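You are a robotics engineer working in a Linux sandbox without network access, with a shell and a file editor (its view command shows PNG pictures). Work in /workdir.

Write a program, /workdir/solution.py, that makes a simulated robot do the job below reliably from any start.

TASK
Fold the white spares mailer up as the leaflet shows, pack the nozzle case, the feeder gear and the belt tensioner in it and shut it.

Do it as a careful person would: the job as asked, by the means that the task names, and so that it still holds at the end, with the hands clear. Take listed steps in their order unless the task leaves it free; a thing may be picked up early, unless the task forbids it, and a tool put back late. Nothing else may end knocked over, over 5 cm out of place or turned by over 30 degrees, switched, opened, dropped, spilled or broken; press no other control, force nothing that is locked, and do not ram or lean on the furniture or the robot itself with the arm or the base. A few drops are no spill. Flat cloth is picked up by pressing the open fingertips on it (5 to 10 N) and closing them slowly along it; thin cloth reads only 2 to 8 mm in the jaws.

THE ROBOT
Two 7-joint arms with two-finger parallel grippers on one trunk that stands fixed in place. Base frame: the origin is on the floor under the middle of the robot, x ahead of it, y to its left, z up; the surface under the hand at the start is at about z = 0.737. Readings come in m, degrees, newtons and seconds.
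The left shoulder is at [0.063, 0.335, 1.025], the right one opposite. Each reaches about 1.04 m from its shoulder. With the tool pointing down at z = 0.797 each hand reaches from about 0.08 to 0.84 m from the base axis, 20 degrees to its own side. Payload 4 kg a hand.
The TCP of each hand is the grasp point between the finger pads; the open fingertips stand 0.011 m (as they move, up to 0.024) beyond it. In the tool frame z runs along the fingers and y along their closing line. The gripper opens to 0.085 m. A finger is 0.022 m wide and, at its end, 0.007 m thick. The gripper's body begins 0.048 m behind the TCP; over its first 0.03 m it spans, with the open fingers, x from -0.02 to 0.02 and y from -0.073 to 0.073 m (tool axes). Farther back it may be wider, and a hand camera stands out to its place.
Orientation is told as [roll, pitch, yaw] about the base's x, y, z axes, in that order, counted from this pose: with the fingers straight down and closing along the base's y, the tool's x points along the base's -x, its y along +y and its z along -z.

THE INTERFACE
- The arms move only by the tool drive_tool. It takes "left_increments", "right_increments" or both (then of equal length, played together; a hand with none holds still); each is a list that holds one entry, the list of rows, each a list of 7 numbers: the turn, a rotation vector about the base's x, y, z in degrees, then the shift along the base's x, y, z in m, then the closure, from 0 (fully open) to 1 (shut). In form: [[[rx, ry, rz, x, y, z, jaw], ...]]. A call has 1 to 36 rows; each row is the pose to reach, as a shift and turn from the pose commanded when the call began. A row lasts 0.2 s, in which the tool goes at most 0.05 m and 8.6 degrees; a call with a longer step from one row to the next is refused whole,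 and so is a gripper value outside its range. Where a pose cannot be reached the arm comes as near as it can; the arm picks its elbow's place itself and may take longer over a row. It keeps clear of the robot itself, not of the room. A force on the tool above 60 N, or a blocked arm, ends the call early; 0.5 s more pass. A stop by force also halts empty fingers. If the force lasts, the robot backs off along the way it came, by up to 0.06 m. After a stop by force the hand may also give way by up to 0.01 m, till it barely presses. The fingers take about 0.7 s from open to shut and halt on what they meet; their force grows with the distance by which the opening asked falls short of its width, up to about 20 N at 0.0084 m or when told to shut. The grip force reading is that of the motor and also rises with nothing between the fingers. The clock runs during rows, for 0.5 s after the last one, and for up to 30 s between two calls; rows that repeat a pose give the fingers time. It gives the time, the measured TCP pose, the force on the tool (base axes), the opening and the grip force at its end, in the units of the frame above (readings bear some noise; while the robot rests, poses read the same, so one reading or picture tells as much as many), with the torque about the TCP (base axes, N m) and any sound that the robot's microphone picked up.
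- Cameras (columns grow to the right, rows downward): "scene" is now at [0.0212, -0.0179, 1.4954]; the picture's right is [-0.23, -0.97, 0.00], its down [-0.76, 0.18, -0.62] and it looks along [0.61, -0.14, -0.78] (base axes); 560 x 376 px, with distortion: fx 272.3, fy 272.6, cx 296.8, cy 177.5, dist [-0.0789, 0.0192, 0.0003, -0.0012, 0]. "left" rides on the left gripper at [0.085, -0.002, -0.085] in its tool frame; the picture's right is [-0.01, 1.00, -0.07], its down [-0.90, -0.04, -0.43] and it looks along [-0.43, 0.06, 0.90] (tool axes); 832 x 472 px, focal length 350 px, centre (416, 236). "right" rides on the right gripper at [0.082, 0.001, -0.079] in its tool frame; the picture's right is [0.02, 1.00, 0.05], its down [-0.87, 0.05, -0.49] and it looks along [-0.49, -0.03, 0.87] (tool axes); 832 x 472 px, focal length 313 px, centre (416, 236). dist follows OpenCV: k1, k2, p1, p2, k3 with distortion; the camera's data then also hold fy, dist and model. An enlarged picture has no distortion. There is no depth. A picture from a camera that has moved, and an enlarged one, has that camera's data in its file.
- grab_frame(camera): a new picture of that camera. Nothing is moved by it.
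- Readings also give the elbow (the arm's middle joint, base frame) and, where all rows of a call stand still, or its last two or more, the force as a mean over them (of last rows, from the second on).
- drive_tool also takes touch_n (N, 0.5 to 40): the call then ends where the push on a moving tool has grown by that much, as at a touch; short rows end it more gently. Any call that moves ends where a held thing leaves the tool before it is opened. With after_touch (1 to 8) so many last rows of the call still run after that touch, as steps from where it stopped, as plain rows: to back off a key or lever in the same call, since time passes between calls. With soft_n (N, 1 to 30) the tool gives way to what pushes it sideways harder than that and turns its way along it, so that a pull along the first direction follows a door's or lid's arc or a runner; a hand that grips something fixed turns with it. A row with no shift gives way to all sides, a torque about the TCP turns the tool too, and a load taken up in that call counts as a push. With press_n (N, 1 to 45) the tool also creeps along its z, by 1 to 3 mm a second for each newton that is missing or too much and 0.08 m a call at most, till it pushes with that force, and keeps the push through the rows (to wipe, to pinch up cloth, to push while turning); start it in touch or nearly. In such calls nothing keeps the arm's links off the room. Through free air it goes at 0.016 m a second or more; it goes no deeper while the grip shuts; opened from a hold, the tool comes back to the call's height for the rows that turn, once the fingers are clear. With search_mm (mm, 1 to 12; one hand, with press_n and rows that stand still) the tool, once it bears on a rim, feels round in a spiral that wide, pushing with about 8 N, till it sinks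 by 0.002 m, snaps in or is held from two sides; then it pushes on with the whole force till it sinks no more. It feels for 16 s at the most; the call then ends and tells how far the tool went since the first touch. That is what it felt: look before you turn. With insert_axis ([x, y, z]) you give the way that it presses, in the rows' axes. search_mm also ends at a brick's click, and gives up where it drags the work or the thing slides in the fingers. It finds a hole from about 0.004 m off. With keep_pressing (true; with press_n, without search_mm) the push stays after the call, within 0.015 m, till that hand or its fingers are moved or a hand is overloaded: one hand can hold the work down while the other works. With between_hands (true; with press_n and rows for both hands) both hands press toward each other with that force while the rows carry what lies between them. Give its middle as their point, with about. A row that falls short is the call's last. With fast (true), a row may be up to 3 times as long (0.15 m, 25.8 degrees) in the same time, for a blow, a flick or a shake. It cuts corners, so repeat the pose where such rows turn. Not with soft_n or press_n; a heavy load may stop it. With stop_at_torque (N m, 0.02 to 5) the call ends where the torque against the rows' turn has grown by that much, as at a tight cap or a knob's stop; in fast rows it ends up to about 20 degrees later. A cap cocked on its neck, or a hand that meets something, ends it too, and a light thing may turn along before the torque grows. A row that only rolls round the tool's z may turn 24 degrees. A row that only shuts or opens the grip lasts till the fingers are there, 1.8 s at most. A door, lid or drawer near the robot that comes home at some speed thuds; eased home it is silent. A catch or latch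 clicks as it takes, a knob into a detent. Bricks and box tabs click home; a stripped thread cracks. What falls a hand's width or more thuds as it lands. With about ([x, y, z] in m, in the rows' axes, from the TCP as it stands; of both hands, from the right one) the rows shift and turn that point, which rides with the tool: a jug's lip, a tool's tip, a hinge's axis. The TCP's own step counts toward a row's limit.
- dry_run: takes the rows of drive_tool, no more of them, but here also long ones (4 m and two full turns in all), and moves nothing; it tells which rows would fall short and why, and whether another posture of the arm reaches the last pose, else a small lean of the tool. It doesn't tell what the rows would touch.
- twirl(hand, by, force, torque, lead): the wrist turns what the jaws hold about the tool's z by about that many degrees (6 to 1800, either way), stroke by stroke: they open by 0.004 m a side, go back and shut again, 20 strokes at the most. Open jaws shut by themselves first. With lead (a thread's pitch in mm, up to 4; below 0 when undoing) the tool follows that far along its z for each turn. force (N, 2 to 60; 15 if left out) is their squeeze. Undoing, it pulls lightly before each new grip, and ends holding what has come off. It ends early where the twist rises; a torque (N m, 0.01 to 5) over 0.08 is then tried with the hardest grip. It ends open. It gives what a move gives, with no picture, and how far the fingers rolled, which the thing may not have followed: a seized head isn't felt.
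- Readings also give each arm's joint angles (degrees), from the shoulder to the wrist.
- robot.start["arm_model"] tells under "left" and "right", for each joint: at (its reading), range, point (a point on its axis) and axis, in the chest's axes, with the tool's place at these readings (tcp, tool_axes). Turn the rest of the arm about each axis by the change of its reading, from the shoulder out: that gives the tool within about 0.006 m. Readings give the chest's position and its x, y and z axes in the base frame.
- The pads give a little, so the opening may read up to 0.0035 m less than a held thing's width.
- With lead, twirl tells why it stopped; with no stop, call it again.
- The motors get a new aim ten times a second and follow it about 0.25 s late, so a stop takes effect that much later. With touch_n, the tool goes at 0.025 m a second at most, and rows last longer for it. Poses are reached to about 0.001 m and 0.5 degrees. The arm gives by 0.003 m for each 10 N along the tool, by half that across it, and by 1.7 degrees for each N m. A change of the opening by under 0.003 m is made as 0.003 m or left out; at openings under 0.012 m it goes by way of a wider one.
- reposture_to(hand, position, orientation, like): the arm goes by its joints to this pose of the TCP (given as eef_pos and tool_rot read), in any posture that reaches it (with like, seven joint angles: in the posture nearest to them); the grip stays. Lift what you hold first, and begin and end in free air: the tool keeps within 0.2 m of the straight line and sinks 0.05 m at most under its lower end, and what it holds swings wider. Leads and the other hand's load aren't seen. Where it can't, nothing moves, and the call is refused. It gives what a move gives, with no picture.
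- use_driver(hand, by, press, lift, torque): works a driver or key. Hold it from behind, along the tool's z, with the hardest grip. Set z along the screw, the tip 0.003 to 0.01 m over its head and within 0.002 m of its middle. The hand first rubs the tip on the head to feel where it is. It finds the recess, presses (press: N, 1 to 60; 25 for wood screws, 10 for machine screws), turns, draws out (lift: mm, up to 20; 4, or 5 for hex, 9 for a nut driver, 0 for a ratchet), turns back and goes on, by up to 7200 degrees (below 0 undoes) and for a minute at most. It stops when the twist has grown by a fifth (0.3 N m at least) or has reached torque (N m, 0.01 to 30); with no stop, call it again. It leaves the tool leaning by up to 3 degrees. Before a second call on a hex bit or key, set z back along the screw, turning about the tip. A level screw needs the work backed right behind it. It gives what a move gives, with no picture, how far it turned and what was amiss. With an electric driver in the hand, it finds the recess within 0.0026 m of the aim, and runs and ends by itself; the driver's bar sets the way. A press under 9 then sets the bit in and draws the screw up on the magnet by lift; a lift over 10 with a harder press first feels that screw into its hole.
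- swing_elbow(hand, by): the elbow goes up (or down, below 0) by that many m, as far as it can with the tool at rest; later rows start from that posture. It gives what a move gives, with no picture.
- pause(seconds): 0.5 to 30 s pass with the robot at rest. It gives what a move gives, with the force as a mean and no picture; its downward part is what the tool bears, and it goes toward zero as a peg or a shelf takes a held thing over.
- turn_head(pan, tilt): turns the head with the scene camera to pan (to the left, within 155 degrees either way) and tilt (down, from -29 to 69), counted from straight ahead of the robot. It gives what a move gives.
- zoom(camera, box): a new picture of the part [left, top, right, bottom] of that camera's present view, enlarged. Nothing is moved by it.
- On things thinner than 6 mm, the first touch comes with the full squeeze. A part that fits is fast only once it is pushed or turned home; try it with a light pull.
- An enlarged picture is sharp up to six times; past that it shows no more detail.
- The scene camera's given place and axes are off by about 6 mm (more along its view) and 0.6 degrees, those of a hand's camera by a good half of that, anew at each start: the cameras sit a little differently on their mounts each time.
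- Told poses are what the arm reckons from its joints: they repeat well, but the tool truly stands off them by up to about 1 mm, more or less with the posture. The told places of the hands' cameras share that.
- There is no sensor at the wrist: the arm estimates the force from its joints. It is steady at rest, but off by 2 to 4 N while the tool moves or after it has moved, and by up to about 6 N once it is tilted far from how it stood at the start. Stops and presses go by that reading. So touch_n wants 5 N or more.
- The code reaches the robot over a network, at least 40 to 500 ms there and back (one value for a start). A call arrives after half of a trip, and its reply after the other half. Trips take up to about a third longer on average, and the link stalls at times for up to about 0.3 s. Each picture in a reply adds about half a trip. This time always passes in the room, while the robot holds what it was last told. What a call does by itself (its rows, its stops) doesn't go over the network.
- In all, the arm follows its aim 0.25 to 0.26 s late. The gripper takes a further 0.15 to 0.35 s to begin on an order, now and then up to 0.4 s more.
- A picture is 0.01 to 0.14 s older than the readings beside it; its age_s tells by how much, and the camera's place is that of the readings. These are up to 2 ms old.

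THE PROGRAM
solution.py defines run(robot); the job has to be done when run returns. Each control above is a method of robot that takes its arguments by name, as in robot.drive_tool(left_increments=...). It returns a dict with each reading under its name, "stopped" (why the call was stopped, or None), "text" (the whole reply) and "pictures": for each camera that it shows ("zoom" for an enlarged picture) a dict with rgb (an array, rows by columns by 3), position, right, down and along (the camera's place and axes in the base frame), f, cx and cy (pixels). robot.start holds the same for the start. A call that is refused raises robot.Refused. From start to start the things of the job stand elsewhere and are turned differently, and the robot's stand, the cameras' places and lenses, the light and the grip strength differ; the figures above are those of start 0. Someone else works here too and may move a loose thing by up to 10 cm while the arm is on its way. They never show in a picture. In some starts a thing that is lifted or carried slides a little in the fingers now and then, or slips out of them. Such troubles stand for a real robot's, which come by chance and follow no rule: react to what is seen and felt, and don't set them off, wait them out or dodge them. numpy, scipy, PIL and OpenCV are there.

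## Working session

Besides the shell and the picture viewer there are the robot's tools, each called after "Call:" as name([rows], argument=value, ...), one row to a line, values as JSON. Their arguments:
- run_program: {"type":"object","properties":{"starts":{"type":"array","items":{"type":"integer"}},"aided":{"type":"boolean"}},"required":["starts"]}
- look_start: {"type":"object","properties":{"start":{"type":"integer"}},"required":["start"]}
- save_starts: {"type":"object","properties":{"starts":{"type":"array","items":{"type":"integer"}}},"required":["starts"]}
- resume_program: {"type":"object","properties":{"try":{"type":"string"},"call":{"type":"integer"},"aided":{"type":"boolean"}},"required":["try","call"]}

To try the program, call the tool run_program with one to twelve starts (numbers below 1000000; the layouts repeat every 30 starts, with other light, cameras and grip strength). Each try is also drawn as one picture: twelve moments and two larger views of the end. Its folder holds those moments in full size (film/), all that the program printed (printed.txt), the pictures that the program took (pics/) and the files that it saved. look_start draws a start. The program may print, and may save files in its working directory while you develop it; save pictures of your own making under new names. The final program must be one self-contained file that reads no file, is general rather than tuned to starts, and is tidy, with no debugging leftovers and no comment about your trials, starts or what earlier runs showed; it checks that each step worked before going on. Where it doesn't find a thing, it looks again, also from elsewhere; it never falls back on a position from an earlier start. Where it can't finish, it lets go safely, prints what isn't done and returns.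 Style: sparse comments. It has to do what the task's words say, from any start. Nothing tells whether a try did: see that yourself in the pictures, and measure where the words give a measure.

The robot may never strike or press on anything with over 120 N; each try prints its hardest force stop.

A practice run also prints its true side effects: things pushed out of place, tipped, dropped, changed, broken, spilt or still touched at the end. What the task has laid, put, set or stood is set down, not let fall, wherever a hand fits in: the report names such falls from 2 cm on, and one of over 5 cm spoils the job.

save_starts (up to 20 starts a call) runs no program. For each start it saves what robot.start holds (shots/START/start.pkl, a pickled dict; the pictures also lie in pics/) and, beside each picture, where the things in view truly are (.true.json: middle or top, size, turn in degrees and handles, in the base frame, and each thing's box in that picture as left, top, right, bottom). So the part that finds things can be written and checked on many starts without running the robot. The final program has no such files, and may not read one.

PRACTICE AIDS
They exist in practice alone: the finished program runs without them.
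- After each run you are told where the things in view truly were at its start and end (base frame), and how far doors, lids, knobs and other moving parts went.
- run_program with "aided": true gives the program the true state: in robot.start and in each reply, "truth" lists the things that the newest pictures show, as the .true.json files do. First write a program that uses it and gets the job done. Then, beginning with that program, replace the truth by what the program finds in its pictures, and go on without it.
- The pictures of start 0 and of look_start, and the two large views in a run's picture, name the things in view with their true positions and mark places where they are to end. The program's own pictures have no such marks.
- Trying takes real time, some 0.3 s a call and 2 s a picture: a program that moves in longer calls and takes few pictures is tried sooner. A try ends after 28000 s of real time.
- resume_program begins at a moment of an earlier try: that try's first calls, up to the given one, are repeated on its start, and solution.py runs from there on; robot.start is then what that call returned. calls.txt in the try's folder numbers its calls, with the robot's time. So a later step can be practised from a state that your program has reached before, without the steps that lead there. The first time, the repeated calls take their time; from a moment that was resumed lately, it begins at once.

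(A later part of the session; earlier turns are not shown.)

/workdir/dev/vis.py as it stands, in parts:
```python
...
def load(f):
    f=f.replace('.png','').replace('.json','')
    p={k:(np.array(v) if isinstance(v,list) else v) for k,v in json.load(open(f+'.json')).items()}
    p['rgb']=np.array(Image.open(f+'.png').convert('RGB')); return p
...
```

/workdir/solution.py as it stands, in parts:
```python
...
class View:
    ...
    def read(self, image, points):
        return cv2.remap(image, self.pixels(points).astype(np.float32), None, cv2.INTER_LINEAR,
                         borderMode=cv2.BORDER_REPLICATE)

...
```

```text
truly, at the end (base frame, m): white spares mailer middle [0.529, 0.002, 0.736], turned -89.0 degrees; white spares mailer right wall top middle [0.531, -0.089, 0.805], turned to 89.7 degrees (shut 90.0, open 0.0); white spares mailer left wall top middle [0.528, 0.092, 0.806], turned to 84.9 degrees (shut 90.0, open 0.0); white spares mailer right front ear middle [0.502, -0.089, 0.77], turned to 89.5 degrees (shut 90.0, open 0.0); white spares mailer right outer wall middle [0.531, -0.092, 0.771], turned to 89.6 degrees (shut 90.0, open 0.0); white spares mailer left outer wall middle [0.528, 0.095, 0.771], turned to 89.6 degrees (shut 90.0, open 0.0); white spares mailer left front ear middle [0.498, 0.091, 0.77], turned to 89.4 degrees (shut 90.0, open 0.0); white spares mailer right inner wall middle [0.531, -0.085, 0.772], turned to 89.7 degrees (shut 90.0, open 0.0); white spares mailer right lid wing middle [0.533, -0.078, 0.778], turned to 94.9 degrees (shut 90.0, open 0.0); white spares mailer left inner wall middle [0.528, 0.088, 0.772], turned to 94.4 degrees (shut 90.0, open 0.0); white spares mailer left lid wing middle [0.53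, 0.082, 0.778], turned to 93.7 degrees (shut 90.0, open 0.0); white spares mailer lid middle [0.529, 0.002, 0.803], turned to 91.6 degrees (shut 90.0, open 0.0); white spares mailer front wall middle [0.477, 0.001, 0.77], turned to 89.3 degrees (shut 90.0, open 0.0); white spares mailer tuck flap middle [0.48, 0.001, 0.77], turned to 88.1 degrees (shut 90.0, open 0.0); white spares mailer back wall middle [0.58, 0.002, 0.771], turned to 91.1 degrees (shut 90.0, open 0.0)
truly, parts that move: white spares mailer left inner wall turns from 90 (shut) to 0 (open) degrees: -0 at the start, -0 to 110.4 on the way, 94.4 at the end; white spares mailer left wall top turns from 90 (shut) to 0 (open) degrees: -0 at the start, -0.6 to 86 on the way, 84.9 at the end; white spares mailer left outer wall turns from 90 (shut) to 0 (open) degrees: -0 at the start, -0 to 90.3 on the way, 89.6 at the end; white spares mailer left back ear turns from 90 (shut) to 0 (open) degrees: 0 at the start, -19.8 to 152.3 on the way, 89.5 at the end; white spares mailer left lid wing turns from 90 (shut) to 0 (open) degrees: 0 at the start, 0 to 159.7 on the way, 93.7 at the end; white spares mailer left front ear turns from 90 (shut) to 0 (open) degrees: -0 at the start, -13.2 to 152.1 on the way, 89.4 at the end; white spares mailer back wall turns from 90 (shut) to 0 (open) degrees: -0 at the start, -0 to 145.1 on the way, 91.1 at the end; white spares mailer lid turns from 90 (shut) to 0 (open) degrees: -0 at the start, -1.3 to 91.6 on the way, 91.6 at the end
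The mailer is folded, packed and shut.

start 203: the program ran to its end; ended at 767 s after 367 calls; force stops 0; side effects: none; picture: runs/054_start203/film.png
truly, at the start (base frame, m): white spares mailer middle [0.604, -0.055, 0.733], turned -66.0 degrees; nozzle case middle [0.458, -0.145, 0.74], turned -165.0 degrees; white spares mailer inside top [0.607, -0.054, 0.735], turned -66.0 degrees; feeder gear middle [0.569, -0.406, 0.739], turned 161.0 degrees; belt tensioner middle [0.606, 0.379, 0.74], turned -34.0 degrees; white spares mailer left inner wall middle [0.52, 0.129, 0.733], turned to -0.0 degrees (shut 90.0, open 0.0); white spares mailer left wall top middle [0.536, 0.096, 0.733], turned to -0.0 degrees (shut 90.0, open 0.0); white spares mailer left outer wall middle [0.551, 0.061, 0.733], turned to -0.0 degrees (shut 90.0, open 0.0); white spares mailer left back ear middle [0.634, 0.082, 0.733], turned to 0.0 degrees (shut 90.0, open 0.0); white spares mailer left front ear middle [0.48, 0.013, 0.733], turned to -0.0 degrees (shut 90.0, open 0.0); white spares mailer right front ear middle [0.573, -0.193, 0.733], turned to -0.0 degrees (shut 90.0, open 0.0); white spares mailer left lid wing middle [0.714, 0.112, 0.733], turned to 0.0 degrees (shut 90.0, open 0.0); white spares mailer front wall middle [0.526, -0.091, 0.733], turned to 0.0 degrees (shut 90.0, open 0.0); white spares mailer back wall middle [0.682, -0.02, 0.733], turned to -0.0 degrees (shut 90.0, open 0.0); white spares mailer right wall top middle [0.672, -0.207, 0.733], turned to -0.0 degrees (shut 90.0, open 0.0); white spares mailer right outer wall middle [0.656, -0.172, 0.733], turned to -0.0 degrees (shut 90.0, open 0.0)
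truly, at the end (base frame, m): white spares mailer middle [0.548, -0.002, 0.733], turned -88.0 degrees; white spares mailer right wall top middle [0.551, -0.093, 0.803], turned to 90.2 degrees (shut 90.0, open 0.0); white spares mailer left wall top middle [0.545, 0.088, 0.803], turned to 88.4 degrees (shut 90.0, open 0.0); white spares mailer right front ear middle [0.522, -0.093, 0.767], turned to 89.5 degrees (shut 90.0, open 0.0); white spares mailer right outer wall middle [0.551, -0.096, 0.768], turned to 89.6 degrees (shut 90.0, open 0.0); white spares mailer left outer wall middle [0.545, 0.091, 0.768], turned to 89.6 degrees (shut 90.0, open 0.0); white spares mailer left front ear middle [0.516, 0.087, 0.767], turned to 89.4 degrees (shut 90.0, open 0.0); white spares mailer right inner wall middle [0.551, -0.089, 0.769], turned to 89.2 degrees (shut 90.0, open 0.0); white spares mailer right lid wing middle [0.553, -0.083, 0.775], turned to 93.8 degrees (shut 90.0, open 0.0); white spares mailer left inner wall middle [0.545, 0.084, 0.769], turned to 91.0 degrees (shut 90.0, open 0.0); white spares mailer left lid wing middle [0.548, 0.078, 0.775], turned to 94.8 degrees (shut 90.0, open 0.0); white spares mailer lid middle [0.548, -0.002, 0.8], turned to 91.5 degrees (shut 90.0, open 0.0); white spares mailer front wall middle [0.496, -0.004, 0.768], turned to 89.3 degrees (shut 90.0, open 0.0); white spares mailer tuck flap middle [0.499, -0.004, 0.767], turned to 88.2 degrees (shut 90.0, open 0.0); white spares mailer back wall middle [0.599, -0.001, 0.768], turned to 91.1 degrees (shut 90.0, open 0.0)
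truly, parts that move: white spares mailer left inner wall turns from 90 (shut) to 0 (open) degrees: -0 at the start, -0 to 110.5 on the way, 91 at the end; white spares mailer left wall top turns from 90 (shut) to 0 (open) degrees: -0 at the start, -0.5 to 88.8 on the way, 88.4 at the end; white spares mailer left outer wall turns from 90 (shut) to 0 (open) degrees: -0 at the start, -0 to 90.3 on the way, 89.6 at the end; white spares mailer left back ear turns from 90 (shut) to 0 (open) degrees: 0 at the start, -19.3 to 153.6 on the way, 89.5 at the end; white spares mailer left front ear turns from 90 (shut) to 0 (open) degrees: -0 at the start, -11.7 to 150 on the way, 89.4 at the end; white spares mailer right front ear turns from 90 (shut) to 0 (open) degrees: -0 at the start, -11.7 to 149.5 on the way, 89.5 at the end; white spares mailer left lid wing turns from 90 (shut) to 0 (open) degrees: 0 at the start, 0 to 161.9 on the way, 94.8 at the end; white spares mailer front wall turns from 90 (shut) to 0 (open) degrees: 0 at the start, 0 to 140.7 on the way, 89.3 at the end
The mailer is folded, packed and shut.

start 204: the program ran to its end; ended at 949 s after 391 calls; force stops 0; side effects: none; picture: runs/054_start204/film.png
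truly, at the start (base frame, m): white spares mailer middle [0.68, 0.064, 0.738], turned 118.0 degrees; nozzle case middle [0.714, -0.276, 0.745], turned 57.0 degrees; white spares mailer inside top [0.676, 0.062, 0.739], turned 118.0 degrees; feeder gear middle [0.546, 0.347, 0.744], turned -109.0 degrees; belt tensioner middle [0.637, -0.234, 0.745], turned -100.0 degrees; white spares mailer right inner wall middle [0.584, 0.242, 0.738], turned to -0.0 degrees (shut 90.0, open 0.0); white spares mailer right back ear middle [0.552, 0.123, 0.738], turned to 0.0 degrees (shut 90.0, open 0.0); white spares mailer right wall top middle [0.601, 0.21, 0.738], turned to -0.0 degrees (shut 90.0, open 0.0); white spares mailer right outer wall middle [0.619, 0.177, 0.738], turned to -0.0 degrees (shut 90.0, open 0.0); white spares mailer right lid wing middle [0.479, 0.078, 0.738], turned to 0.0 degrees (shut 90.0, open 0.0); white spares mailer left lid wing middle [0.581, -0.111, 0.738], turned to 0.0 degrees (shut 90.0, open 0.0); white spares mailer tuck flap middle [0.459, -0.055, 0.738], turned to -0.0 degrees (shut 90.0, open 0.0); white spares mailer right front ear middle [0.701, 0.203, 0.738], turned to -0.0 degrees (shut 90.0, open 0.0); white spares mailer back wall middle [0.604, 0.023, 0.738], turned to -0.0 degrees (shut 90.0, open 0.0); white spares mailer lid middle [0.53, -0.017, 0.738], turned to -0.0 degrees (shut 90.0, open 0.0); white spares mailer left back ear middle [0.659, -0.075, 0.738], turned to 0.0 degrees (shut 90.0, open 0.0)
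truly, at the end (base frame, m): white spares mailer middle [0.528, 0.001, 0.738], turned -90.0 degrees; white spares mailer right wall top middle [0.528, -0.089, 0.807], turned to 90.9 degrees (shut 90.0, open 0.0); white spares mailer left wall top middle [0.528, 0.091, 0.807], turned to 89.2 degrees (shut 90.0, open 0.0); white spares mailer right outer wall middle [0.529, -0.092, 0.772], turned to 89.6 degrees (shut 90.0, open 0.0); white spares mailer left outer wall middle [0.528, 0.095, 0.772], turned to 89.6 degrees (shut 90.0, open 0.0); white spares mailer right front ear middle [0.5, -0.089, 0.77], turned to 89.5 degrees (shut 90.0, open 0.0); white spares mailer left front ear middle [0.5, 0.091, 0.77], turned to 89.5 degrees (shut 90.0, open 0.0); white spares mailer right inner wall middle [0.528, -0.085, 0.773], turned to 88.5 degrees (shut 90.0, open 0.0); white spares mailer left inner wall middle [0.528, 0.087, 0.773], turned to 90.2 degrees (shut 90.0, open 0.0); white spares mailer right lid wing middle [0.532, -0.078, 0.779], turned to 95.7 degrees (shut 90.0, open 0.0); white spares mailer left lid wing middle [0.532, 0.08, 0.779], turned to 96.1 degrees (shut 90.0, open 0.0); white spares mailer lid middle [0.53, 0.001, 0.805], turned to 92.8 degrees (shut 90.0, open 0.0); white spares mailer front wall middle [0.477, 0.001, 0.772], turned to 90.8 degrees (shut 90.0, open 0.0); white spares mailer tuck flap middle [0.48, 0.001, 0.771], turned to 86.7 degrees (shut 90.0, open 0.0); white spares mailer back wall middle [0.58, 0.001, 0.772], turned to 89.7 degrees (shut 90.0, open 0.0)
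truly, parts that move: white spares mailer right inner wall turns from 90 (shut) to 0 (open) degrees: -0 at the start, -0 to 109 on the way, 88.5 at the end; white spares mailer right back ear turns from 90 (shut) to 0 (open) degrees: 0 at the start, -18.7 to 155.5 on the way, 89.5 at the end; white spares mailer right wall top turns from 90 (shut) to 0 (open) degrees: -0 at the start, -0 to 91.2 on the way, 90.9 at the end; white spares mailer right outer wall turns from 90 (shut) to 0 (open) degrees: -0 at the start, -0 to 90.3 on the way, 89.6 at the end; white spares mailer right lid wing turns from 90 (shut) to 0 (open) degrees: 0 at the start, 0 to 162.4 on the way, 95.7 at the end; white spares mailer left lid wing turns from 90 (shut) to 0 (open) degrees: 0 at the start, 0 to 163.2 on the way, 96.1 at the end; white spares mailer tuck flap turns from 90 (shut) to 0 (open) degrees: -0 at the start, -0.1 to 111 on the way, 86.7 at the end; white spares mailer right front ear turns from 90 (shut) to 0 (open) degrees: -0 at the start, -14.3 to 148.4 on the way, 89.5 at the end
The mailer is folded, packed and shut.

start 205: the program ran to its end; ended at 862 s after 428 calls; force stops 0; side effects: none; picture: runs/054_start205/film.png
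truly, at the start (base frame, m): white spares mailer middle [0.526, 0.091, 0.748], turned -91.0 degrees; nozzle case middle [0.496, -0.236, 0.755], turned 129.0 degrees; white spares mailer inside top [0.53, 0.091, 0.749], turned -91.0 degrees; feeder gear middle [0.718, -0.269, 0.754], turned 144.0 degrees; belt tensioner middle [0.628, 0.45, 0.755], turned 125.0 degrees; white spares mailer left wall top middle [0.53, 0.257, 0.748], turned to -0.0 degrees (shut 90.0, open 0.0); white spares mailer left outer wall middle [0.529, 0.219, 0.748], turned to -0.0 degrees (shut 90.0, open 0.0); white spares mailer right inner wall middle [0.522, -0.112, 0.748], turned to -0.0 degrees (shut 90.0, open 0.0); white spares mailer left front ear middle [0.444, 0.205, 0.748], turned to -0.0 degrees (shut 90.0, open 0.0); white spares mailer left inner wall middle [0.53, 0.294, 0.748], turned to -0.0 degrees (shut 90.0, open 0.0); white spares mailer right wall top middle [0.522, -0.075, 0.748], turned to -0.0 degrees (shut 90.0, open 0.0); white spares mailer left back ear middle [0.613, 0.202, 0.748], turned to 0.0 degrees (shut 90.0, open 0.0); white spares mailer right outer wall middle [0.523, -0.037, 0.748], turned to -0.0 degrees (shut 90.0, open 0.0); white spares mailer front wall middle [0.44, 0.093, 0.748], turned to -0.0 degrees (shut 90.0, open 0.0); white spares mailer right front ear middle [0.439, -0.02, 0.748], turned to -0.0 degrees (shut 90.0, open 0.0); white spares mailer back wall middle [0.612, 0.089, 0.748], turned to -0.0 degrees (shut 90.0, open 0.0)
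truly, at the end (base frame, m): white spares mailer middle [0.542, 0.005, 0.748], turned -89.0 degrees; white spares mailer right wall top middle [0.543, -0.086, 0.817], turned to 90.7 degrees (shut 90.0, open 0.0); white spares mailer left wall top middle [0.54, 0.095, 0.817], turned to 88.5 degrees (shut 90.0, open 0.0); white spares mailer right front ear middle [0.514, -0.086, 0.781], turned to 89.5 degrees (shut 90.0, open 0.0); white spares mailer right outer wall middle [0.543, -0.089, 0.783], turned to 89.6 degrees (shut 90.0, open 0.0); white spares mailer left outer wall middle [0.54, 0.098, 0.783], turned to 89.6 degrees (shut 90.0, open 0.0); white spares mailer left front ear middle [0.511, 0.094, 0.781], turned to 89.4 degrees (shut 90.0, open 0.0); white spares mailer right inner wall middle [0.543, -0.082, 0.783], turned to 88.7 degrees (shut 90.0, open 0.0); white spares mailer right lid wing middle [0.545, -0.076, 0.79], turned to 93.6 degrees (shut 90.0, open 0.0); white spares mailer left inner wall middle [0.541, 0.091, 0.783], turned to 90.9 degrees (shut 90.0, open 0.0); white spares mailer left lid wing middle [0.543, 0.085, 0.79], turned to 93.3 degrees (shut 90.0, open 0.0); white spares mailer lid middle [0.542, 0.005, 0.815], turned to 91.1 degrees (shut 90.0, open 0.0); white spares mailer tuck flap middle [0.493, 0.004, 0.782], turned to 88.5 degrees (shut 90.0, open 0.0); white spares mailer front wall middle [0.49, 0.004, 0.782], turned to 89.3 degrees (shut 90.0, open 0.0); white spares mailer back wall middle [0.593, 0.005, 0.783], turned to 91.0 degrees (shut 90.0, open 0.0)
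truly, parts that move: white spares mailer left wall top turns from 90 (shut) to 0 (open) degrees: -0 at the start, -0.5 to 88.8 on the way, 88.5 at the end; white spares mailer left outer wall turns from 90 (shut) to 0 (open) degrees: -0 at the start, -0 to 90.4 on the way, 89.6 at the end; white spares mailer right inner wall turns from 90 (shut) to 0 (open) degrees: -0 at the start, -0 to 109.3 on the way, 88.7 at the end; white spares mailer left front ear turns from 90 (shut) to 0 (open) degrees: -0 at the start, -13.6 to 150.2 on the way, 89.4 at the end; white spares mailer left inner wall turns from 90 (shut) to 0 (open) degrees: -0 at the start, -0 to 110.5 on the way, 90.9 at the end; white spares mailer right wall top turns from 90 (shut) to 0 (open) degrees: -0 at the start, -0 to 90.8 on the way, 90.7 at the end; white spares mailer left back ear turns from 90 (shut) to 0 (open) degrees: 0 at the start, -19.3 to 152.6 on the way, 89.5 at the end; white spares mailer right outer wall turns from 90 (shut) to 0 (open) degrees: -0 at the start, -0 to 90.4 on the way, 89.6 at the end
The mailer is folded, packed and shut.

start 206: the program ran to its end; ended at 874 s after 400 calls; force stops 0; side effects: none; picture: runs/054_start206/film.png
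truly, at the start (base frame, m): white spares mailer middle [0.701, -0.011, 0.735], turned 76.0 degrees; nozzle case middle [0.641, 0.293, 0.741], turned 11.0 degrees; white spares mailer inside top [0.697, -0.01, 0.736], turned 76.0 degrees; feeder gear middle [0.563, -0.337, 0.741], turned 119.0 degrees; belt tensioner middle [0.659, -0.307, 0.741], turned 65.0 degrees; white spares mailer right lid wing middle [0.562, 0.135, 0.735], turned to 0.0 degrees (shut 90.0, open 0.0); white spares mailer lid middle [0.536, 0.031, 0.735], turned to -0.0 degrees (shut 90.0, open 0.0); white spares mailer tuck flap middle [0.457, 0.05, 0.735], turned to -0.0 degrees (shut 90.0, open 0.0); white spares mailer right back ear middle [0.646, 0.119, 0.735], turned to 0.0 degrees (shut 90.0, open 0.0); white spares mailer back wall middle [0.617, 0.01, 0.735], turned to -0.0 degrees (shut 90.0, open 0.0); white spares mailer left lid wing middle [0.51, -0.074, 0.735], turned to 0.0 degrees (shut 90.0, open 0.0); white spares mailer right outer wall middle [0.732, 0.114, 0.735], turned to -0.0 degrees (shut 90.0, open 0.0); white spares mailer right wall top middle [0.741, 0.15, 0.735], turned to -0.0 degrees (shut 90.0, open 0.0); white spares mailer left back ear middle [0.592, -0.099, 0.735], turned to 0.0 degrees (shut 90.0, open 0.0); white spares mailer right inner wall middle [0.75, 0.186, 0.735], turned to -0.0 degrees (shut 90.0, open 0.0); white spares mailer right front ear middle [0.81, 0.078, 0.735], turned to -0.0 degrees (shut 90.0, open 0.0)
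truly, at the end (base frame, m): white spares mailer middle [0.584, 0.004, 0.735], turned -89.0 degrees; white spares mailer right wall top middle [0.585, -0.086, 0.804], turned to 90.2 degrees (shut 90.0, open 0.0); white spares mailer left wall top middle [0.583, 0.094, 0.804], turned to 88.5 degrees (shut 90.0, open 0.0); white spares mailer right front ear middle [0.556, -0.087, 0.768], turned to 89.5 degrees (shut 90.0, open 0.0); white spares mailer right outer wall middle [0.585, -0.09, 0.77], turned to 89.6 degrees (shut 90.0, open 0.0); white spares mailer left outer wall middle [0.583, 0.097, 0.77], turned to 89.6 degrees (shut 90.0, open 0.0); white spares mailer left front ear middle [0.554, 0.094, 0.768], turned to 89.4 degrees (shut 90.0, open 0.0); white spares mailer right inner wall middle [0.585, -0.083, 0.77], turned to 89.2 degrees (shut 90.0, open 0.0); white spares mailer right lid wing middle [0.587, -0.076, 0.776], turned to 94.3 degrees (shut 90.0, open 0.0); white spares mailer left inner wall middle [0.583, 0.09, 0.77], turned to 90.9 degrees (shut 90.0, open 0.0); white spares mailer left lid wing middle [0.585, 0.084, 0.776], turned to 94.3 degrees (shut 90.0, open 0.0); white spares mailer lid middle [0.584, 0.004, 0.802], turned to 91.4 degrees (shut 90.0, open 0.0); white spares mailer front wall middle [0.532, 0.003, 0.769], turned to 89.3 degrees (shut 90.0, open 0.0); white spares mailer tuck flap middle [0.535, 0.003, 0.768], turned to 88.2 degrees (shut 90.0, open 0.0); white spares mailer back wall middle [0.635, 0.004, 0.769], turned to 91.1 degrees (shut 90.0, open 0.0)
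truly, parts that move: white spares mailer right lid wing turns from 90 (shut) to 0 (open) degrees: 0 at the start, 0 to 160.1 on the way, 94.3 at the end; white spares mailer lid turns from 90 (shut) to 0 (open) degrees: -0 at the start, -1.2 to 91.5 on the way, 91.4 at the end; white spares mailer tuck flap turns from 90 (shut) to 0 (open) degrees: -0 at the start, -0.4 to 117.5 on the way, 88.2 at the end; white spares mailer right back ear turns from 90 (shut) to 0 (open) degrees: 0 at the start, -19.4 to 152.5 on the way, 89.5 at the end; white spares mailer back wall turns from 90 (shut) to 0 (open) degrees: -0 at the start, -0 to 145 on the way, 91.1 at the end; white spares mailer left lid wing turns from 90 (shut) to 0 (open) degrees: 0 at the start, 0 to 160.6 on the way, 94.3 at the end; white spares mailer right outer wall turns from 90 (shut) to 0 (open) degrees: -0 at the start, -0 to 90.3 on the way, 89.6 at the end; white spares mailer right wall top turns from 90 (shut) to 0 (open) degrees: -0 at the start, -0 to 90.8 on the way, 90.2 at the end
The mailer is folded, packed and shut.

start 207: the program ran to its end; ended at 848 s after 421 calls; force stops 0; side effects: none; picture: runs/054_start207/film.png
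truly, at the start (base frame, m): white spares mailer middle [0.639, -0.118, 0.744], turned -73.0 degrees; nozzle case middle [0.691, 0.166, 0.751], turned 172.0 degrees; white spares mailer inside top [0.643, -0.116, 0.746], turned -73.0 degrees; feeder gear middle [0.713, -0.474, 0.752], turned -65.0 degrees; belt tensioner middle [0.497, -0.48, 0.751], turned -85.0 degrees; white spares mailer left front ear middle [0.526, -0.034, 0.744], turned to -0.0 degrees (shut 90.0, open 0.0); white spares mailer left inner wall middle [0.581, 0.076, 0.744], turned to -0.0 degrees (shut 90.0, open 0.0); white spares mailer left wall top middle [0.591, 0.041, 0.744], turned to -0.0 degrees (shut 90.0, open 0.0); white spares mailer left outer wall middle [0.602, 0.005, 0.744], turned to -0.0 degrees (shut 90.0, open 0.0); white spares mailer front wall middle [0.557, -0.142, 0.744], turned to 0.0 degrees (shut 90.0, open 0.0); white spares mailer right front ear middle [0.591, -0.25, 0.744], turned to -0.0 degrees (shut 90.0, open 0.0); white spares mailer left back ear middle [0.688, 0.015, 0.744], turned to 0.0 degrees (shut 90.0, open 0.0); white spares mailer right inner wall middle [0.698, -0.312, 0.744], turned to -0.0 degrees (shut 90.0, open 0.0); white spares mailer right wall top middle [0.688, -0.276, 0.744], turned to -0.0 degrees (shut 90.0, open 0.0); white spares mailer right outer wall middle [0.677, -0.24, 0.744], turned to -0.0 degrees (shut 90.0, open 0.0)
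truly, at the end (base frame, m): white spares mailer middle [0.589, -0.001, 0.744], turned -90.0 degrees; white spares mailer right wall top middle [0.588, -0.091, 0.814], turned to 89.9 degrees (shut 90.0, open 0.0); white spares mailer left wall top middle [0.59, 0.089, 0.814], turned to 87.7 degrees (shut 90.0, open 0.0); white spares mailer right front ear middle [0.559, -0.091, 0.778], turned to 89.5 degrees (shut 90.0, open 0.0); white spares mailer right outer wall middle [0.588, -0.095, 0.779], turned to 89.6 degrees (shut 90.0, open 0.0); white spares mailer left outer wall middle [0.59, 0.093, 0.779], turned to 89.6 degrees (shut 90.0, open 0.0); white spares mailer left front ear middle [0.561, 0.089, 0.778], turned to 89.4 degrees (shut 90.0, open 0.0); white spares mailer right inner wall middle [0.588, -0.087, 0.78], turned to 89.5 degrees (shut 90.0, open 0.0); white spares mailer right lid wing middle [0.59, -0.082, 0.787], turned to 93.4 degrees (shut 90.0, open 0.0); white spares mailer left inner wall middle [0.59, 0.085, 0.78], turned to 91.7 degrees (shut 90.0, open 0.0); white spares mailer left lid wing middle [0.591, 0.079, 0.787], turned to 94.7 degrees (shut 90.0, open 0.0); white spares mailer lid middle [0.589, -0.001, 0.812], turned to 90.8 degrees (shut 90.0, open 0.0); white spares mailer tuck flap middle [0.54, -0.001, 0.779], turned to 88.9 degrees (shut 90.0, open 0.0); white spares mailer front wall middle [0.537, -0.001, 0.779], turned to 89.3 degrees (shut 90.0, open 0.0); white spares mailer back wall middle [0.64, -0.001, 0.779], turned to 91.0 degrees (shut 90.0, open 0.0)
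truly, parts that move: white spares mailer left front ear turns from 90 (shut) to 0 (open) degrees: -0 at the start, -11.4 to 150.9 on the way, 89.4 at the end; white spares mailer left inner wall turns from 90 (shut) to 0 (open) degrees: -0 at the start, -0 to 110.6 on the way, 91.7 at the end; white spares mailer left wall top turns from 90 (shut) to 0 (open) degrees: -0 at the start, -0.6 to 88.3 on the way, 87.7 at the end; white spares mailer left outer wall turns from 90 (shut) to 0 (open) degrees: -0 at the start, -0 to 90.4 on the way, 89.6 at the end; white spares mailer front wall turns from 90 (shut) to 0 (open) degrees: 0 at the start, 0 to 140.6 on the way, 89.3 at the end; white spares mailer right front ear turns from 90 (shut) to 0 (open) degrees: -0 at the start, -11.4 to 151.4 on the way, 89.5 at the end; white spares mailer left back ear turns from 90 (shut) to 0 (open) degrees: 0 at the start, -19.8 to 153.1 on the way, 89.5 at the end; white spares mailer right inner wall turns from 90 (shut) to 0 (open) degrees: -0 at the start, -0 to 109.8 on the way, 89.5 at the end
The mailer is folded, packed and shut.

start 208: the program ran to its end; ended at 861 s after 414 calls; force stops 0; side effects: none; picture: runs/054_start208/film.png
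truly, at the start (base frame, m): white spares mailer middle [0.609, 0.212, 0.747], turned -83.0 degrees; nozzle case middle [0.474, 0.388, 0.754], turned 113.0 degrees; white spares mailer inside top [0.613, 0.212, 0.748], turned -83.0 degrees; feeder gear middle [0.549, -0.224, 0.754], turned -100.0 degrees; belt tensioner middle [0.666, -0.075, 0.754], turned -6.0 degrees; white spares mailer right front ear middle [0.538, 0.09, 0.747], turned to -0.0 degrees (shut 90.0, open 0.0); white spares mailer right inner wall middle [0.633, 0.01, 0.747], turned to -0.0 degrees (shut 90.0, open 0.0); white spares mailer right wall top middle [0.629, 0.047, 0.747], turned to -0.0 degrees (shut 90.0, open 0.0); white spares mailer right outer wall middle [0.624, 0.084, 0.747], turned to -0.0 degrees (shut 90.0, open 0.0); white spares mailer left front ear middle [0.513, 0.314, 0.747], turned to -0.0 degrees (shut 90.0, open 0.0); white spares mailer front wall middle [0.524, 0.202, 0.747], turned to 0.0 degrees (shut 90.0, open 0.0); white spares mailer left outer wall middle [0.595, 0.339, 0.747], turned to -0.0 degrees (shut 90.0, open 0.0); white spares mailer left wall top middle [0.59, 0.376, 0.747], turned to -0.0 degrees (shut 90.0, open 0.0); white spares mailer left inner wall middle [0.586, 0.413, 0.747], turned to -0.0 degrees (shut 90.0, open 0.0); white spares mailer right back ear middle [0.706, 0.109, 0.747], turned to 0.0 degrees (shut 90.0, open 0.0); white spares mailer left back ear middle [0.681, 0.333, 0.747], turned to 0.0 degrees (shut 90.0, open 0.0)
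truly, at the end (base frame, m): white spares mailer middle [0.54, 0.0, 0.747], turned -89.0 degrees; white spares mailer right wall top middle [0.542, -0.09, 0.816], turned to 90.6 degrees (shut 90.0, open 0.0); white spares mailer left wall top middle [0.538, 0.09, 0.816], turned to 88.4 degrees (shut 90.0, open 0.0); white spares mailer right front ear middle [0.513, -0.091, 0.78], turned to 89.5 degrees (shut 90.0, open 0.0); white spares mailer right outer wall middle [0.542, -0.093, 0.782], turned to 89.6 degrees (shut 90.0, open 0.0); white spares mailer left outer wall middle [0.538, 0.094, 0.782], turned to 89.6 degrees (shut 90.0, open 0.0); white spares mailer left front ear middle [0.509, 0.09, 0.78], turned to 89.4 degrees (shut 90.0, open 0.0); white spares mailer right inner wall middle [0.542, -0.086, 0.782], turned to 88.8 degrees (shut 90.0, open 0.0); white spares mailer right lid wing middle [0.544, -0.08, 0.788], turned to 94.9 degrees (shut 90.0, open 0.0); white spares mailer left inner wall middle [0.538, 0.086, 0.782], turned to 91.0 degrees (shut 90.0, open 0.0); white spares mailer left lid wing middle [0.541, 0.081, 0.788], turned to 93.3 degrees (shut 90.0, open 0.0); white spares mailer lid middle [0.541, 0.0, 0.814], turned to 91.5 degrees (shut 90.0, open 0.0); white spares mailer front wall middle [0.488, -0.001, 0.781], turned to 89.3 degrees (shut 90.0, open 0.0); white spares mailer tuck flap middle [0.491, -0.001, 0.78], turned to 88.1 degrees (shut 90.0, open 0.0); white spares mailer back wall middle [0.591, 0.001, 0.782], turned to 91.1 degrees (shut 90.0, open 0.0)
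truly, parts that move: white spares mailer right front ear turns from 90 (shut) to 0 (open) degrees: -0 at the start, -11.4 to 153.1 on the way, 89.5 at the end; white spares mailer right inner wall turns from 90 (shut) to 0 (open) degrees: -0 at the start, -0 to 109.1 on the way, 88.8 at the end; white spares mailer right wall top turns from 90 (shut) to 0 (open) degrees: -0 at the start, -0 to 90.9 on the way, 90.6 at the end; white spares mailer right outer wall turns from 90 (shut) to 0 (open) degrees: -0 at the start, -0 to 90.4 on the way, 89.6 at the end; white spares mailer left front ear turns from 90 (shut) to 0 (open) degrees: -0 at the start, -11.4 to 149.7 on the way, 89.4 at the end; white spares mailer front wall turns from 90 (shut) to 0 (open) degrees: 0 at the start, 0 to 140.5 on the way, 89.3 at the end; white spares mailer left outer wall turns from 90 (shut) to 0 (open) degrees: -0 at the start, -0 to 90.3 on the way, 89.6 at the end; white spares mailer left wall top turns from 90 (shut) to 0 (open) degrees: -0 at the start, -0.6 to 88.8 on the way, 88.4 at the end
The mailer is folded, packed and shut.

start 209: the program ran to its end; ended at 788 s after 393 calls; force stops 0; side effects: none; picture: runs/054_start209/film.png
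truly, at the start (base frame, m): white spares mailer middle [0.61, -0.132, 0.738], turned -69.0 degrees; nozzle case middle [0.695, 0.182, 0.744], turned 80.0 degrees; white spares mailer inside top [0.614, -0.13, 0.739], turned -69.0 degrees; feeder gear middle [0.703, -0.411, 0.745], turned 31.0 degrees; belt tensioner middle [0.487, -0.321, 0.744], turned 66.0 degrees; white spares mailer left inner wall middle [0.537, 0.057, 0.738], turned to -0.0 degrees (shut 90.0, open 0.0); white spares mailer left wall top middle [0.55, 0.023, 0.738], turned to -0.0 degrees (shut 90.0, open 0.0); white spares mailer left front ear middle [0.49, -0.057, 0.738], turned to -0.0 degrees (shut 90.0, open 0.0); white spares mailer left outer wall middle [0.564, -0.012, 0.738], turned to -0.0 degrees (shut 90.0, open 0.0); white spares mailer right front ear middle [0.571, -0.267, 0.738], turned to -0.0 degrees (shut 90.0, open 0.0); white spares mailer right inner wall middle [0.683, -0.321, 0.738], turned to -0.0 degrees (shut 90.0, open 0.0); white spares mailer right wall top middle [0.669, -0.287, 0.738], turned to -0.0 degrees (shut 90.0, open 0.0); white spares mailer right outer wall middle [0.656, -0.251, 0.738], turned to -0.0 degrees (shut 90.0, open 0.0); white spares mailer left back ear middle [0.648, 0.004, 0.738], turned to 0.0 degrees (shut 90.0, open 0.0); white spares mailer front wall middle [0.53, -0.163, 0.738], turned to 0.0 degrees (shut 90.0, open 0.0); white spares mailer left lid wing middle [0.73, 0.029, 0.738], turned to 0.0 degrees (shut 90.0, open 0.0)
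truly, at the end (base frame, m): white spares mailer middle [0.538, 0.002, 0.738], turned -90.0 degrees; white spares mailer right wall top middle [0.538, -0.088, 0.807], turned to 90.1 degrees (shut 90.0, open 0.0); white spares mailer left wall top middle [0.538, 0.092, 0.807], turned to 87.7 degrees (shut 90.0, open 0.0); white spares mailer right outer wall middle [0.538, -0.092, 0.772], turned to 89.6 degrees (shut 90.0, open 0.0); white spares mailer right front ear middle [0.509, -0.088, 0.771], turned to 89.5 degrees (shut 90.0, open 0.0); white spares mailer left front ear middle [0.509, 0.092, 0.771], turned to 89.5 degrees (shut 90.0, open 0.0); white spares mailer left outer wall middle [0.538, 0.095, 0.772], turned to 89.6 degrees (shut 90.0, open 0.0); white spares mailer right inner wall middle [0.538, -0.085, 0.773], turned to 89.3 degrees (shut 90.0, open 0.0); white spares mailer right lid wing middle [0.54, -0.078, 0.779], turned to 94.8 degrees (shut 90.0, open 0.0); white spares mailer left inner wall middle [0.538, 0.088, 0.773], turned to 91.7 degrees (shut 90.0, open 0.0); white spares mailer left lid wing middle [0.54, 0.083, 0.779], turned to 92.7 degrees (shut 90.0, open 0.0); white spares mailer lid middle [0.538, 0.002, 0.804], turned to 91.5 degrees (shut 90.0, open 0.0); white spares mailer front wall middle [0.486, 0.002, 0.772], turned to 89.3 degrees (shut 90.0, open 0.0); white spares mailer tuck flap middle [0.489, 0.002, 0.771], turned to 88.1 degrees (shut 90.0, open 0.0); white spares mailer back wall middle [0.589, 0.002, 0.772], turned to 91.1 degrees (shut 90.0, open 0.0)
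truly, parts that move: white spares mailer left inner wall turns from 90 (shut) to 0 (open) degrees: -0 at the start, -0 to 110.8 on the way, 91.7 at the end; white spares mailer left wall top turns from 90 (shut) to 0 (open) degrees: -0 at the start, -0.5 to 88.3 on the way, 87.7 at the end; white spares mailer left front ear turns from 90 (shut) to 0 (open) degrees: -0 at the start, -12 to 150.2 on the way, 89.5 at the end; white spares mailer left outer wall turns from 90 (shut) to 0 (open) degrees: -0 at the start, -0 to 90.4 on the way, 89.6 at the end; white spares mailer right front ear turns from 90 (shut) to 0 (open) degrees: -0 at the start, -12 to 150.5 on the way, 89.5 at the end; white spares mailer right inner wall turns from 90 (shut) to 0 (open) degrees: -0 at the start, -0 to 109.3 on the way, 89.3 at the end; white spares mailer right wall top turns from 90 (shut) to 0 (open) degrees: -0 at the start, -0 to 90.5 on the way, 90.1 at the end; white spares mailer right outer wall turns from 90 (shut) to 0 (open) degrees: -0 at the start, -0.1 to 90.3 on the way, 89.6 at the end
The mailer is folded, packed and shut.
```

```bash
cd /workdir; cp solution.py dev/solution_054.py; cat src/*.py | cmp - solution.py && echo same; ls runs/054_start200 runs/054_start200/film; ls runs/054_start200/pics | grep png | tr '\n' ' ' | cut -c1-1500; sed -n 1,4p runs/054_start200/calls.txt; awk '{$1="";$2="";print}' runs/054_start20*/calls.txt | sort | uniq -c | sort -rn | head -20
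```

```text
same
runs/054_start200:
calls.txt
film
film.png
pics
printed.txt
solution.py

runs/054_start200/film:
00_0s.png
01_35s.png
02_60s.png
03_96s.png
04_142s.png
05_188s.png
06_269s.png
07_342s.png
08_474s.png
09_654s.png
10_728s.png
11_827s.png
000_left.png 000_right.png 000_scene.png 007_scene.png 017_right.png 019_left.png 023_right.png 025_left.png 029_right.png 031_left.png 034_zoom.png 036_zoom.png 037_zoom.png 041_right.png 055_zoom.png 056_zoom.png 060_left.png 069_zoom.png 070_zoom.png 074_left.png 087_zoom.png 088_zoom.png 091_zoom.png 094_zoom.png 097_zoom.png 100_zoom.png 104_left.png 105_zoom.png 116_left.png 117_zoom.png 123_left.png 124_zoom.png 127_zoom.png 147_left.png 148_zoom.png 163_left.png 164_zoom.png 168_left.png 169_zoom.png 173_zoom.png 179_right.png 181_left.png 182_zoom.png 188_right.png 190_left.png 191_zoom.png 197_right.png 198_zoom.png 201_zoom.png 207_left.png 209_right.png 210_zoom.png 216_left.png 218_right.png 219_zoom.png 226_zoom.png 250_left.png 251_zoom.png 260_left.png 261_zoom.png 264_zoom.png 284_right.png 285_zoom.png 292_zoom.png 293_zoom.png 296_right.png 302_zoom.png 311_right.png 317_zoom.png 319_zoom.png 320_zoom.png 323_left.png 330_zoom.png 338_left.png 344_zoom.png 347_zoom.png 348_zoom.png 351_right.png 357_zoom.png 365_right.png 368_zoom.png 371_left.png 372_zoom.png 375_zoom.png 385_right.png 386_zoom.png 396_right.png 397_zoom.png 404_right.png 405_zoom.png 408_zoom.png 419_left.png 420_zoom.png 424_left.png 426_right.png 427_zoom.png 445_left.png 447_right.png 448_zoom.png 
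1 6.5 s reposture_to
2 13.1 s reposture_to
3 14.7 s drive_tool
4 15.8 s turn_head
   2399   s drive_tool
    552   s pause
    516   s zoom
    432   s grab_frame
     48   s reposture_to
     10   s turn_head
```

```bash
cd /workdir && python3 - <<'E'
import glob
from PIL import Image, ImageDraw
W,H=400,227
M=Image.new('RGB',(W*4,H*5))
for k,s in enumerate(range(200,210)):
    P=sorted(glob.glob(f'runs/054_start{s}/pics/*.png'))
    # last tray view: a hand picture followed by zoom, left, zoom, zoom
    kinds=[p.split('_')[-1][:-4] for p in P]
    i=max(i for i in range(len(P)-12) if kinds[i] in('left','right') and kinds[i-1]=='zoom' and kinds[i+1:i+5]==['zoom','left','zoom','zoom'])
    for j,p in enumerate((P[i],P[-1])):
        im=Image.open(p).convert('RGB')
        if j==0: im=im.crop((116,60,716,400))
        im.thumbnail((W,H)); ImageDraw.Draw(im).text((3,3),f'{s} {p.split("/")[-1]} ({i-len(P)})',fill=(255,255,0))
        M.paste(im,((k%2*2+j)*W,k//2*H))
M.save('dev/m.png')
E
```

```text
(no output)
```

View /workdir/dev/m.png

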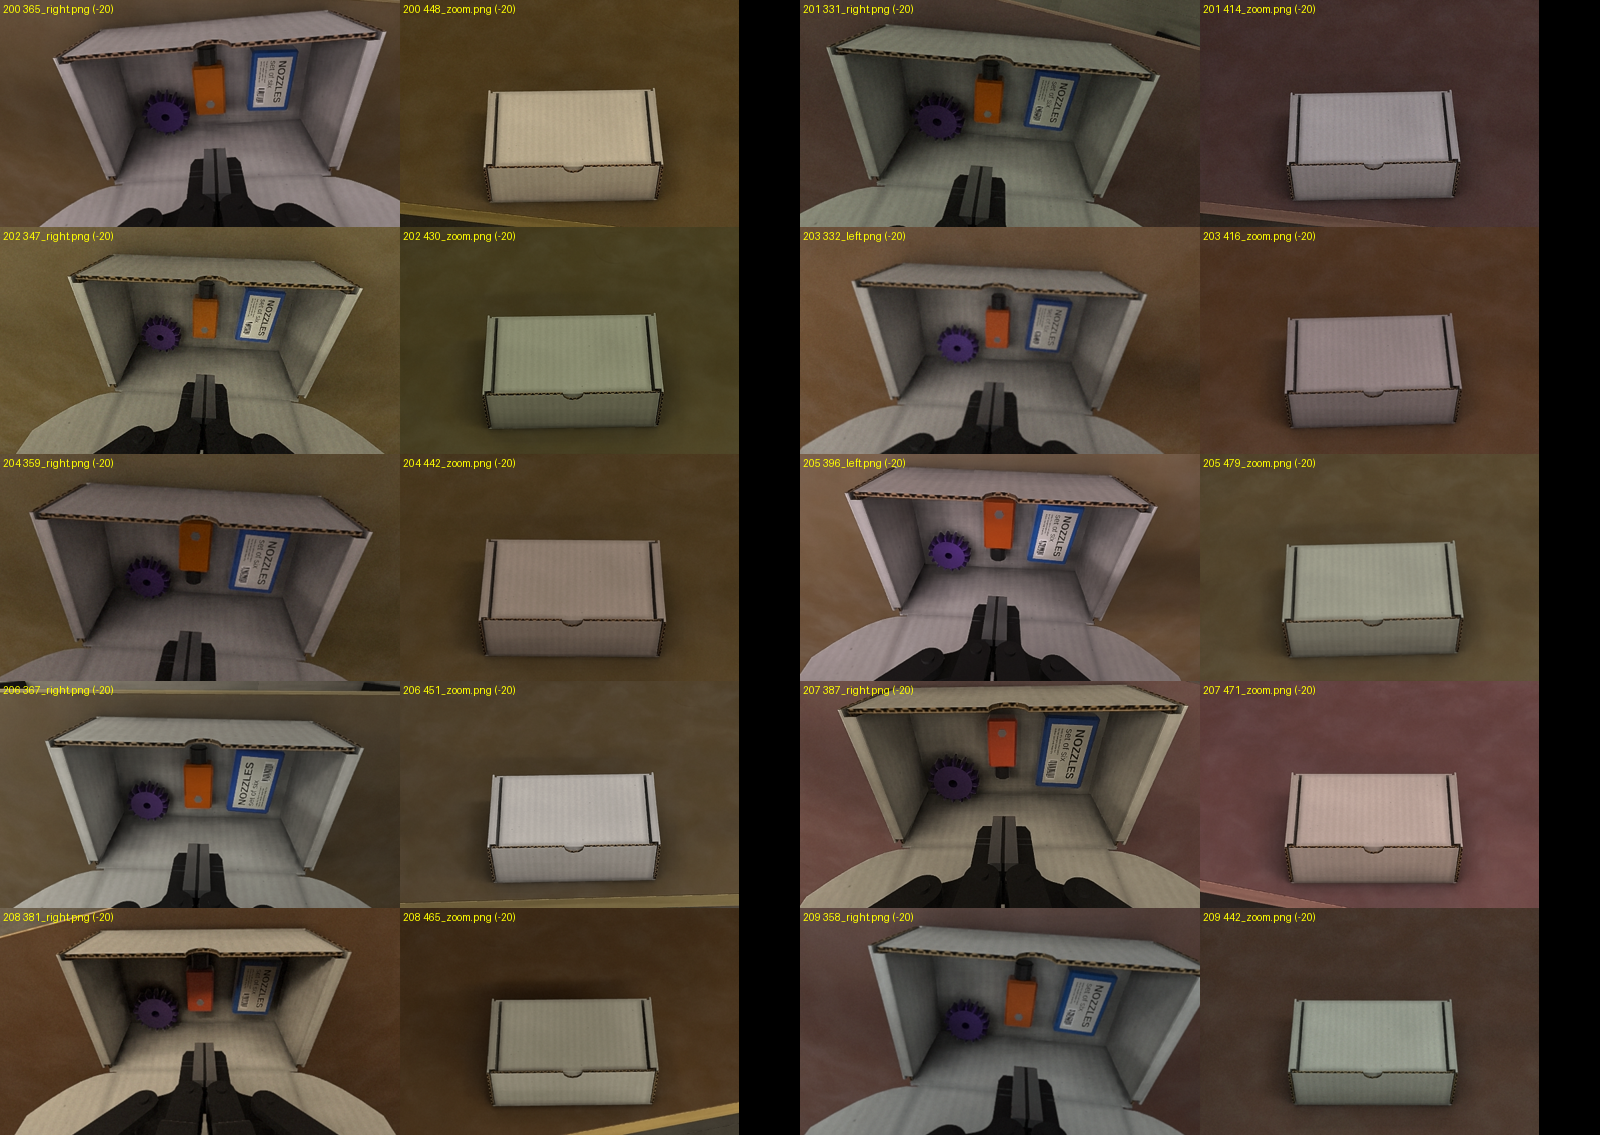

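```bash
cd /workdir && python3 - <<'E'
import glob,json
from PIL import Image, ImageDraw
rows=[]
for s in range(200,210):
    P=sorted(glob.glob(f'runs/054_start{s}/pics/*.png')); o=''; wide=[]
    for p in P[11:-19]:
        k=p.split('_')[-1][0]
        if k=='z':
            w,h=Image.open(p).size; j=json.load(open(p[:-4]+'.json'))
            if w/j['f']>1.15: k=' W'; wide.append(p)
        o+=k
    print(s,o); rows.append((s,wide))
E
```

```text
200  Wzr Wzl Wzl Wzzzzzlzlzlzzlzlzlzzrlzrlzrzzlrzlrzzlzlzzrz Wzrzrz Wzlzlz Wzrzr
201  Wzl Wzzzlzlzlzzlzlzlzzrlzrlzrzzlrzlrzzlzlzzrz Wzlzlz Wzrzrz Wzrzr
202  Wzr Wzr Wzzzlzlzlzzlzlzlzzrlzrlzrzzlrzlrzzlzlzzrz Wzlzlz Wzrzrz Wzrzr
203  Wzr Wzzzlzlzlzzlzlzlzzrlzrlzrzzlrzlrzzlzlzzrz Wzrzrz Wzrzrz Wzlzl
204  Wzr Wzr Wzzzzzlzlzlzzlzlzlzzrlzrlzrzzlrzlrzzlzlzzrz Wzrzrz Wzlzlz Wzrzr
205  Wzr Wzr Wzzzlzlzlzzlzlzlzzrlzrlzrzzlrzlrzzlzlzzrz Wzrzrz Wzr Wzrzrz Wzr Wzrzrz Wzlzl
206  Wzr Wzl Wzzzzzlzlzlzzlzlzlzzrlzrlzrzzlrzlrzzlzlzzrz Wzl Wzlzlz Wzrzrz Wzrzr
207  Wzl Wzl Wzzzlzlzlzzlzlzlzzrlzrlzrzzlrzlrzzlzlzzrz Wzlzlz Wzr Wzrrrzrz Wzrzrz Wzrzr
208  Wzr Wzl Wzr Wzr Wzzzlzlzlzzlzlzlzzrlzrlzrzzlrzlrzzlzlzzrz Wzlzlz Wzrzrz Wzrzr
209  Wzr Wzl Wzzzlzlzlzzlzlzlzzrlzrlzrzzlrzlrzzlzlzzrz Wzl Wzlzlz Wzrzrz Wzrzr
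```

```bash
cd /workdir && python3 - <<'E'
import glob,json
from PIL import Image, ImageDraw
sel={205:(4,8),207:(4,8),208:(1,5),206:(3,5),209:(3,5)}
ims=[]
for s,(a,b) in sel.items():
    P=sorted(glob.glob(f'runs/054_start{s}/pics/*zoom.png'))
    wide=[p for p in P[1:] if Image.open(p).size[0]/json.load(open(p[:-4]+'.json'))['f']>1.15]
    print(s,[int(p.split('/')[-1][:3]) for p in wide])
    for p in wide[a:b]:
        im=Image.open(p).convert('RGB'); im.thumbnail((450,220)); ImageDraw.Draw(im).text((3,3),f'{s} {p.split("/")[-1]}',fill=(255,255,0)); ims.append(im)
M=Image.new('RGB',(1800,220*4))
for k,im in enumerate(ims): M.paste(im,(k%4*450,k//4*220))
M.save('dev/m.png')
E
```

```text
205 [36, 55, 74, 276, 296, 309, 336, 349, 377]
207 [35, 55, 74, 276, 303, 315, 341, 368]
208 [36, 55, 73, 93, 111, 308, 335, 362]
206 [36, 55, 74, 281, 294, 321, 349]
209 [35, 54, 73, 273, 284, 312, 339]
```

View /workdir/dev/m.png

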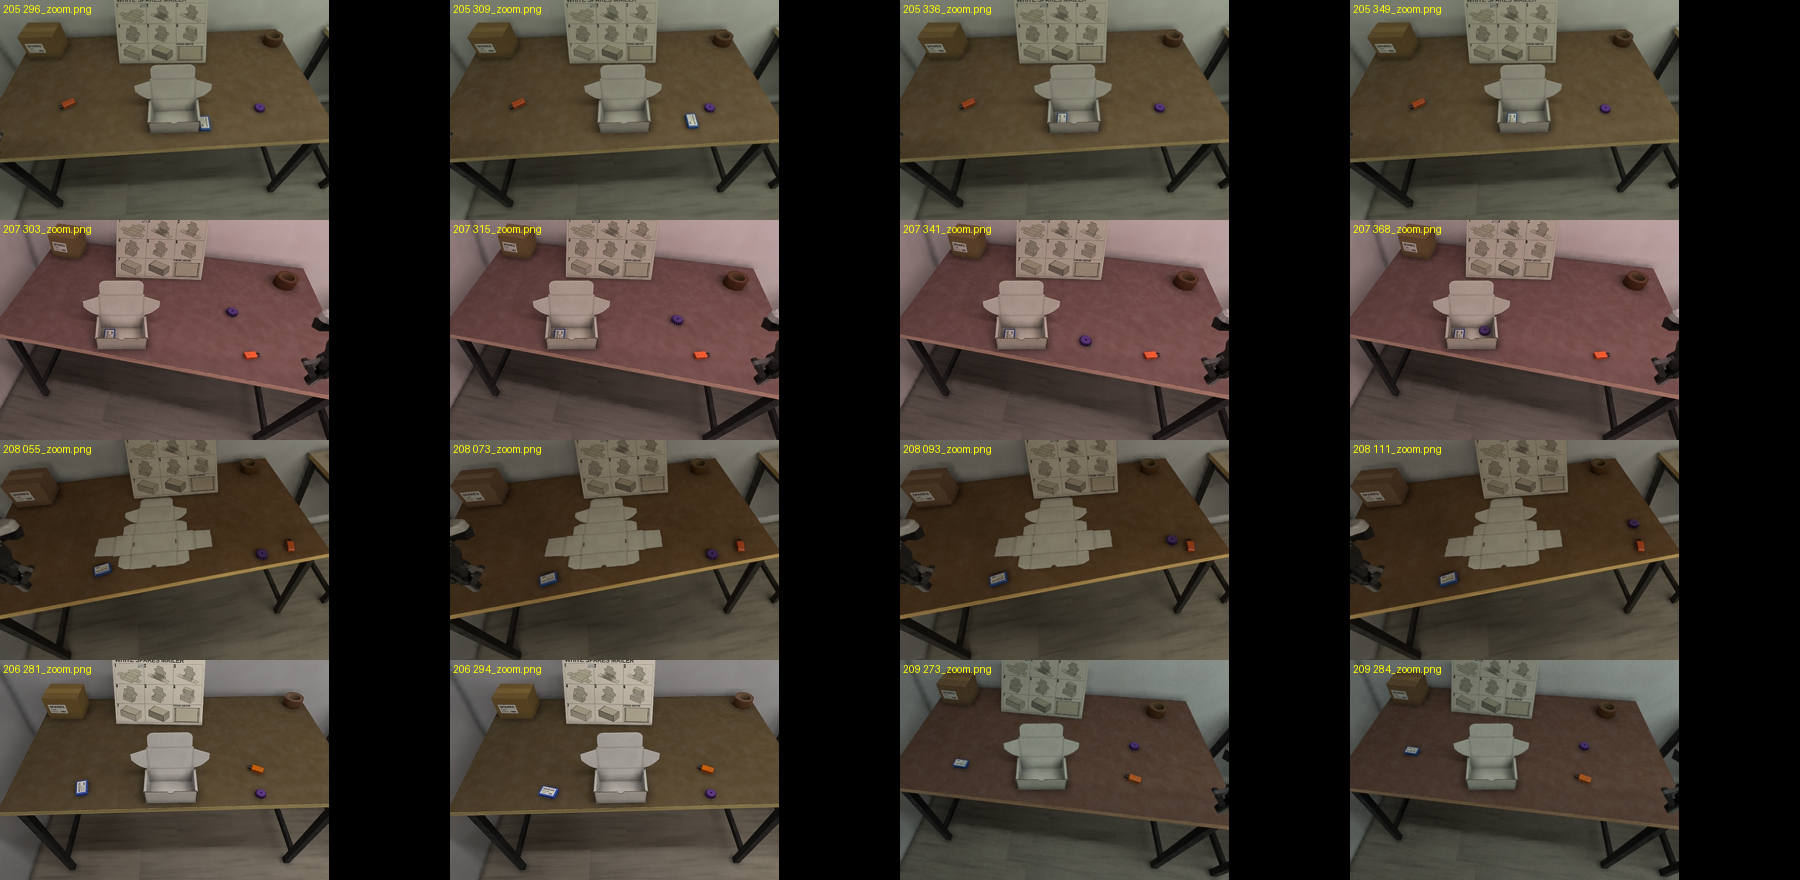

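```bash
cd /workdir && cmp solution.py runs/054_start209/solution.py && echo identical && python3 -c "import ast;ast.parse(open('solution.py').read())" && grep -c "open(\|pickle\|truth" solution.py; cat runs/054_start20*/printed.txt | sort | uniq -c
```

```text
identical
0
     10 The mailer is folded, packed and shut.
```

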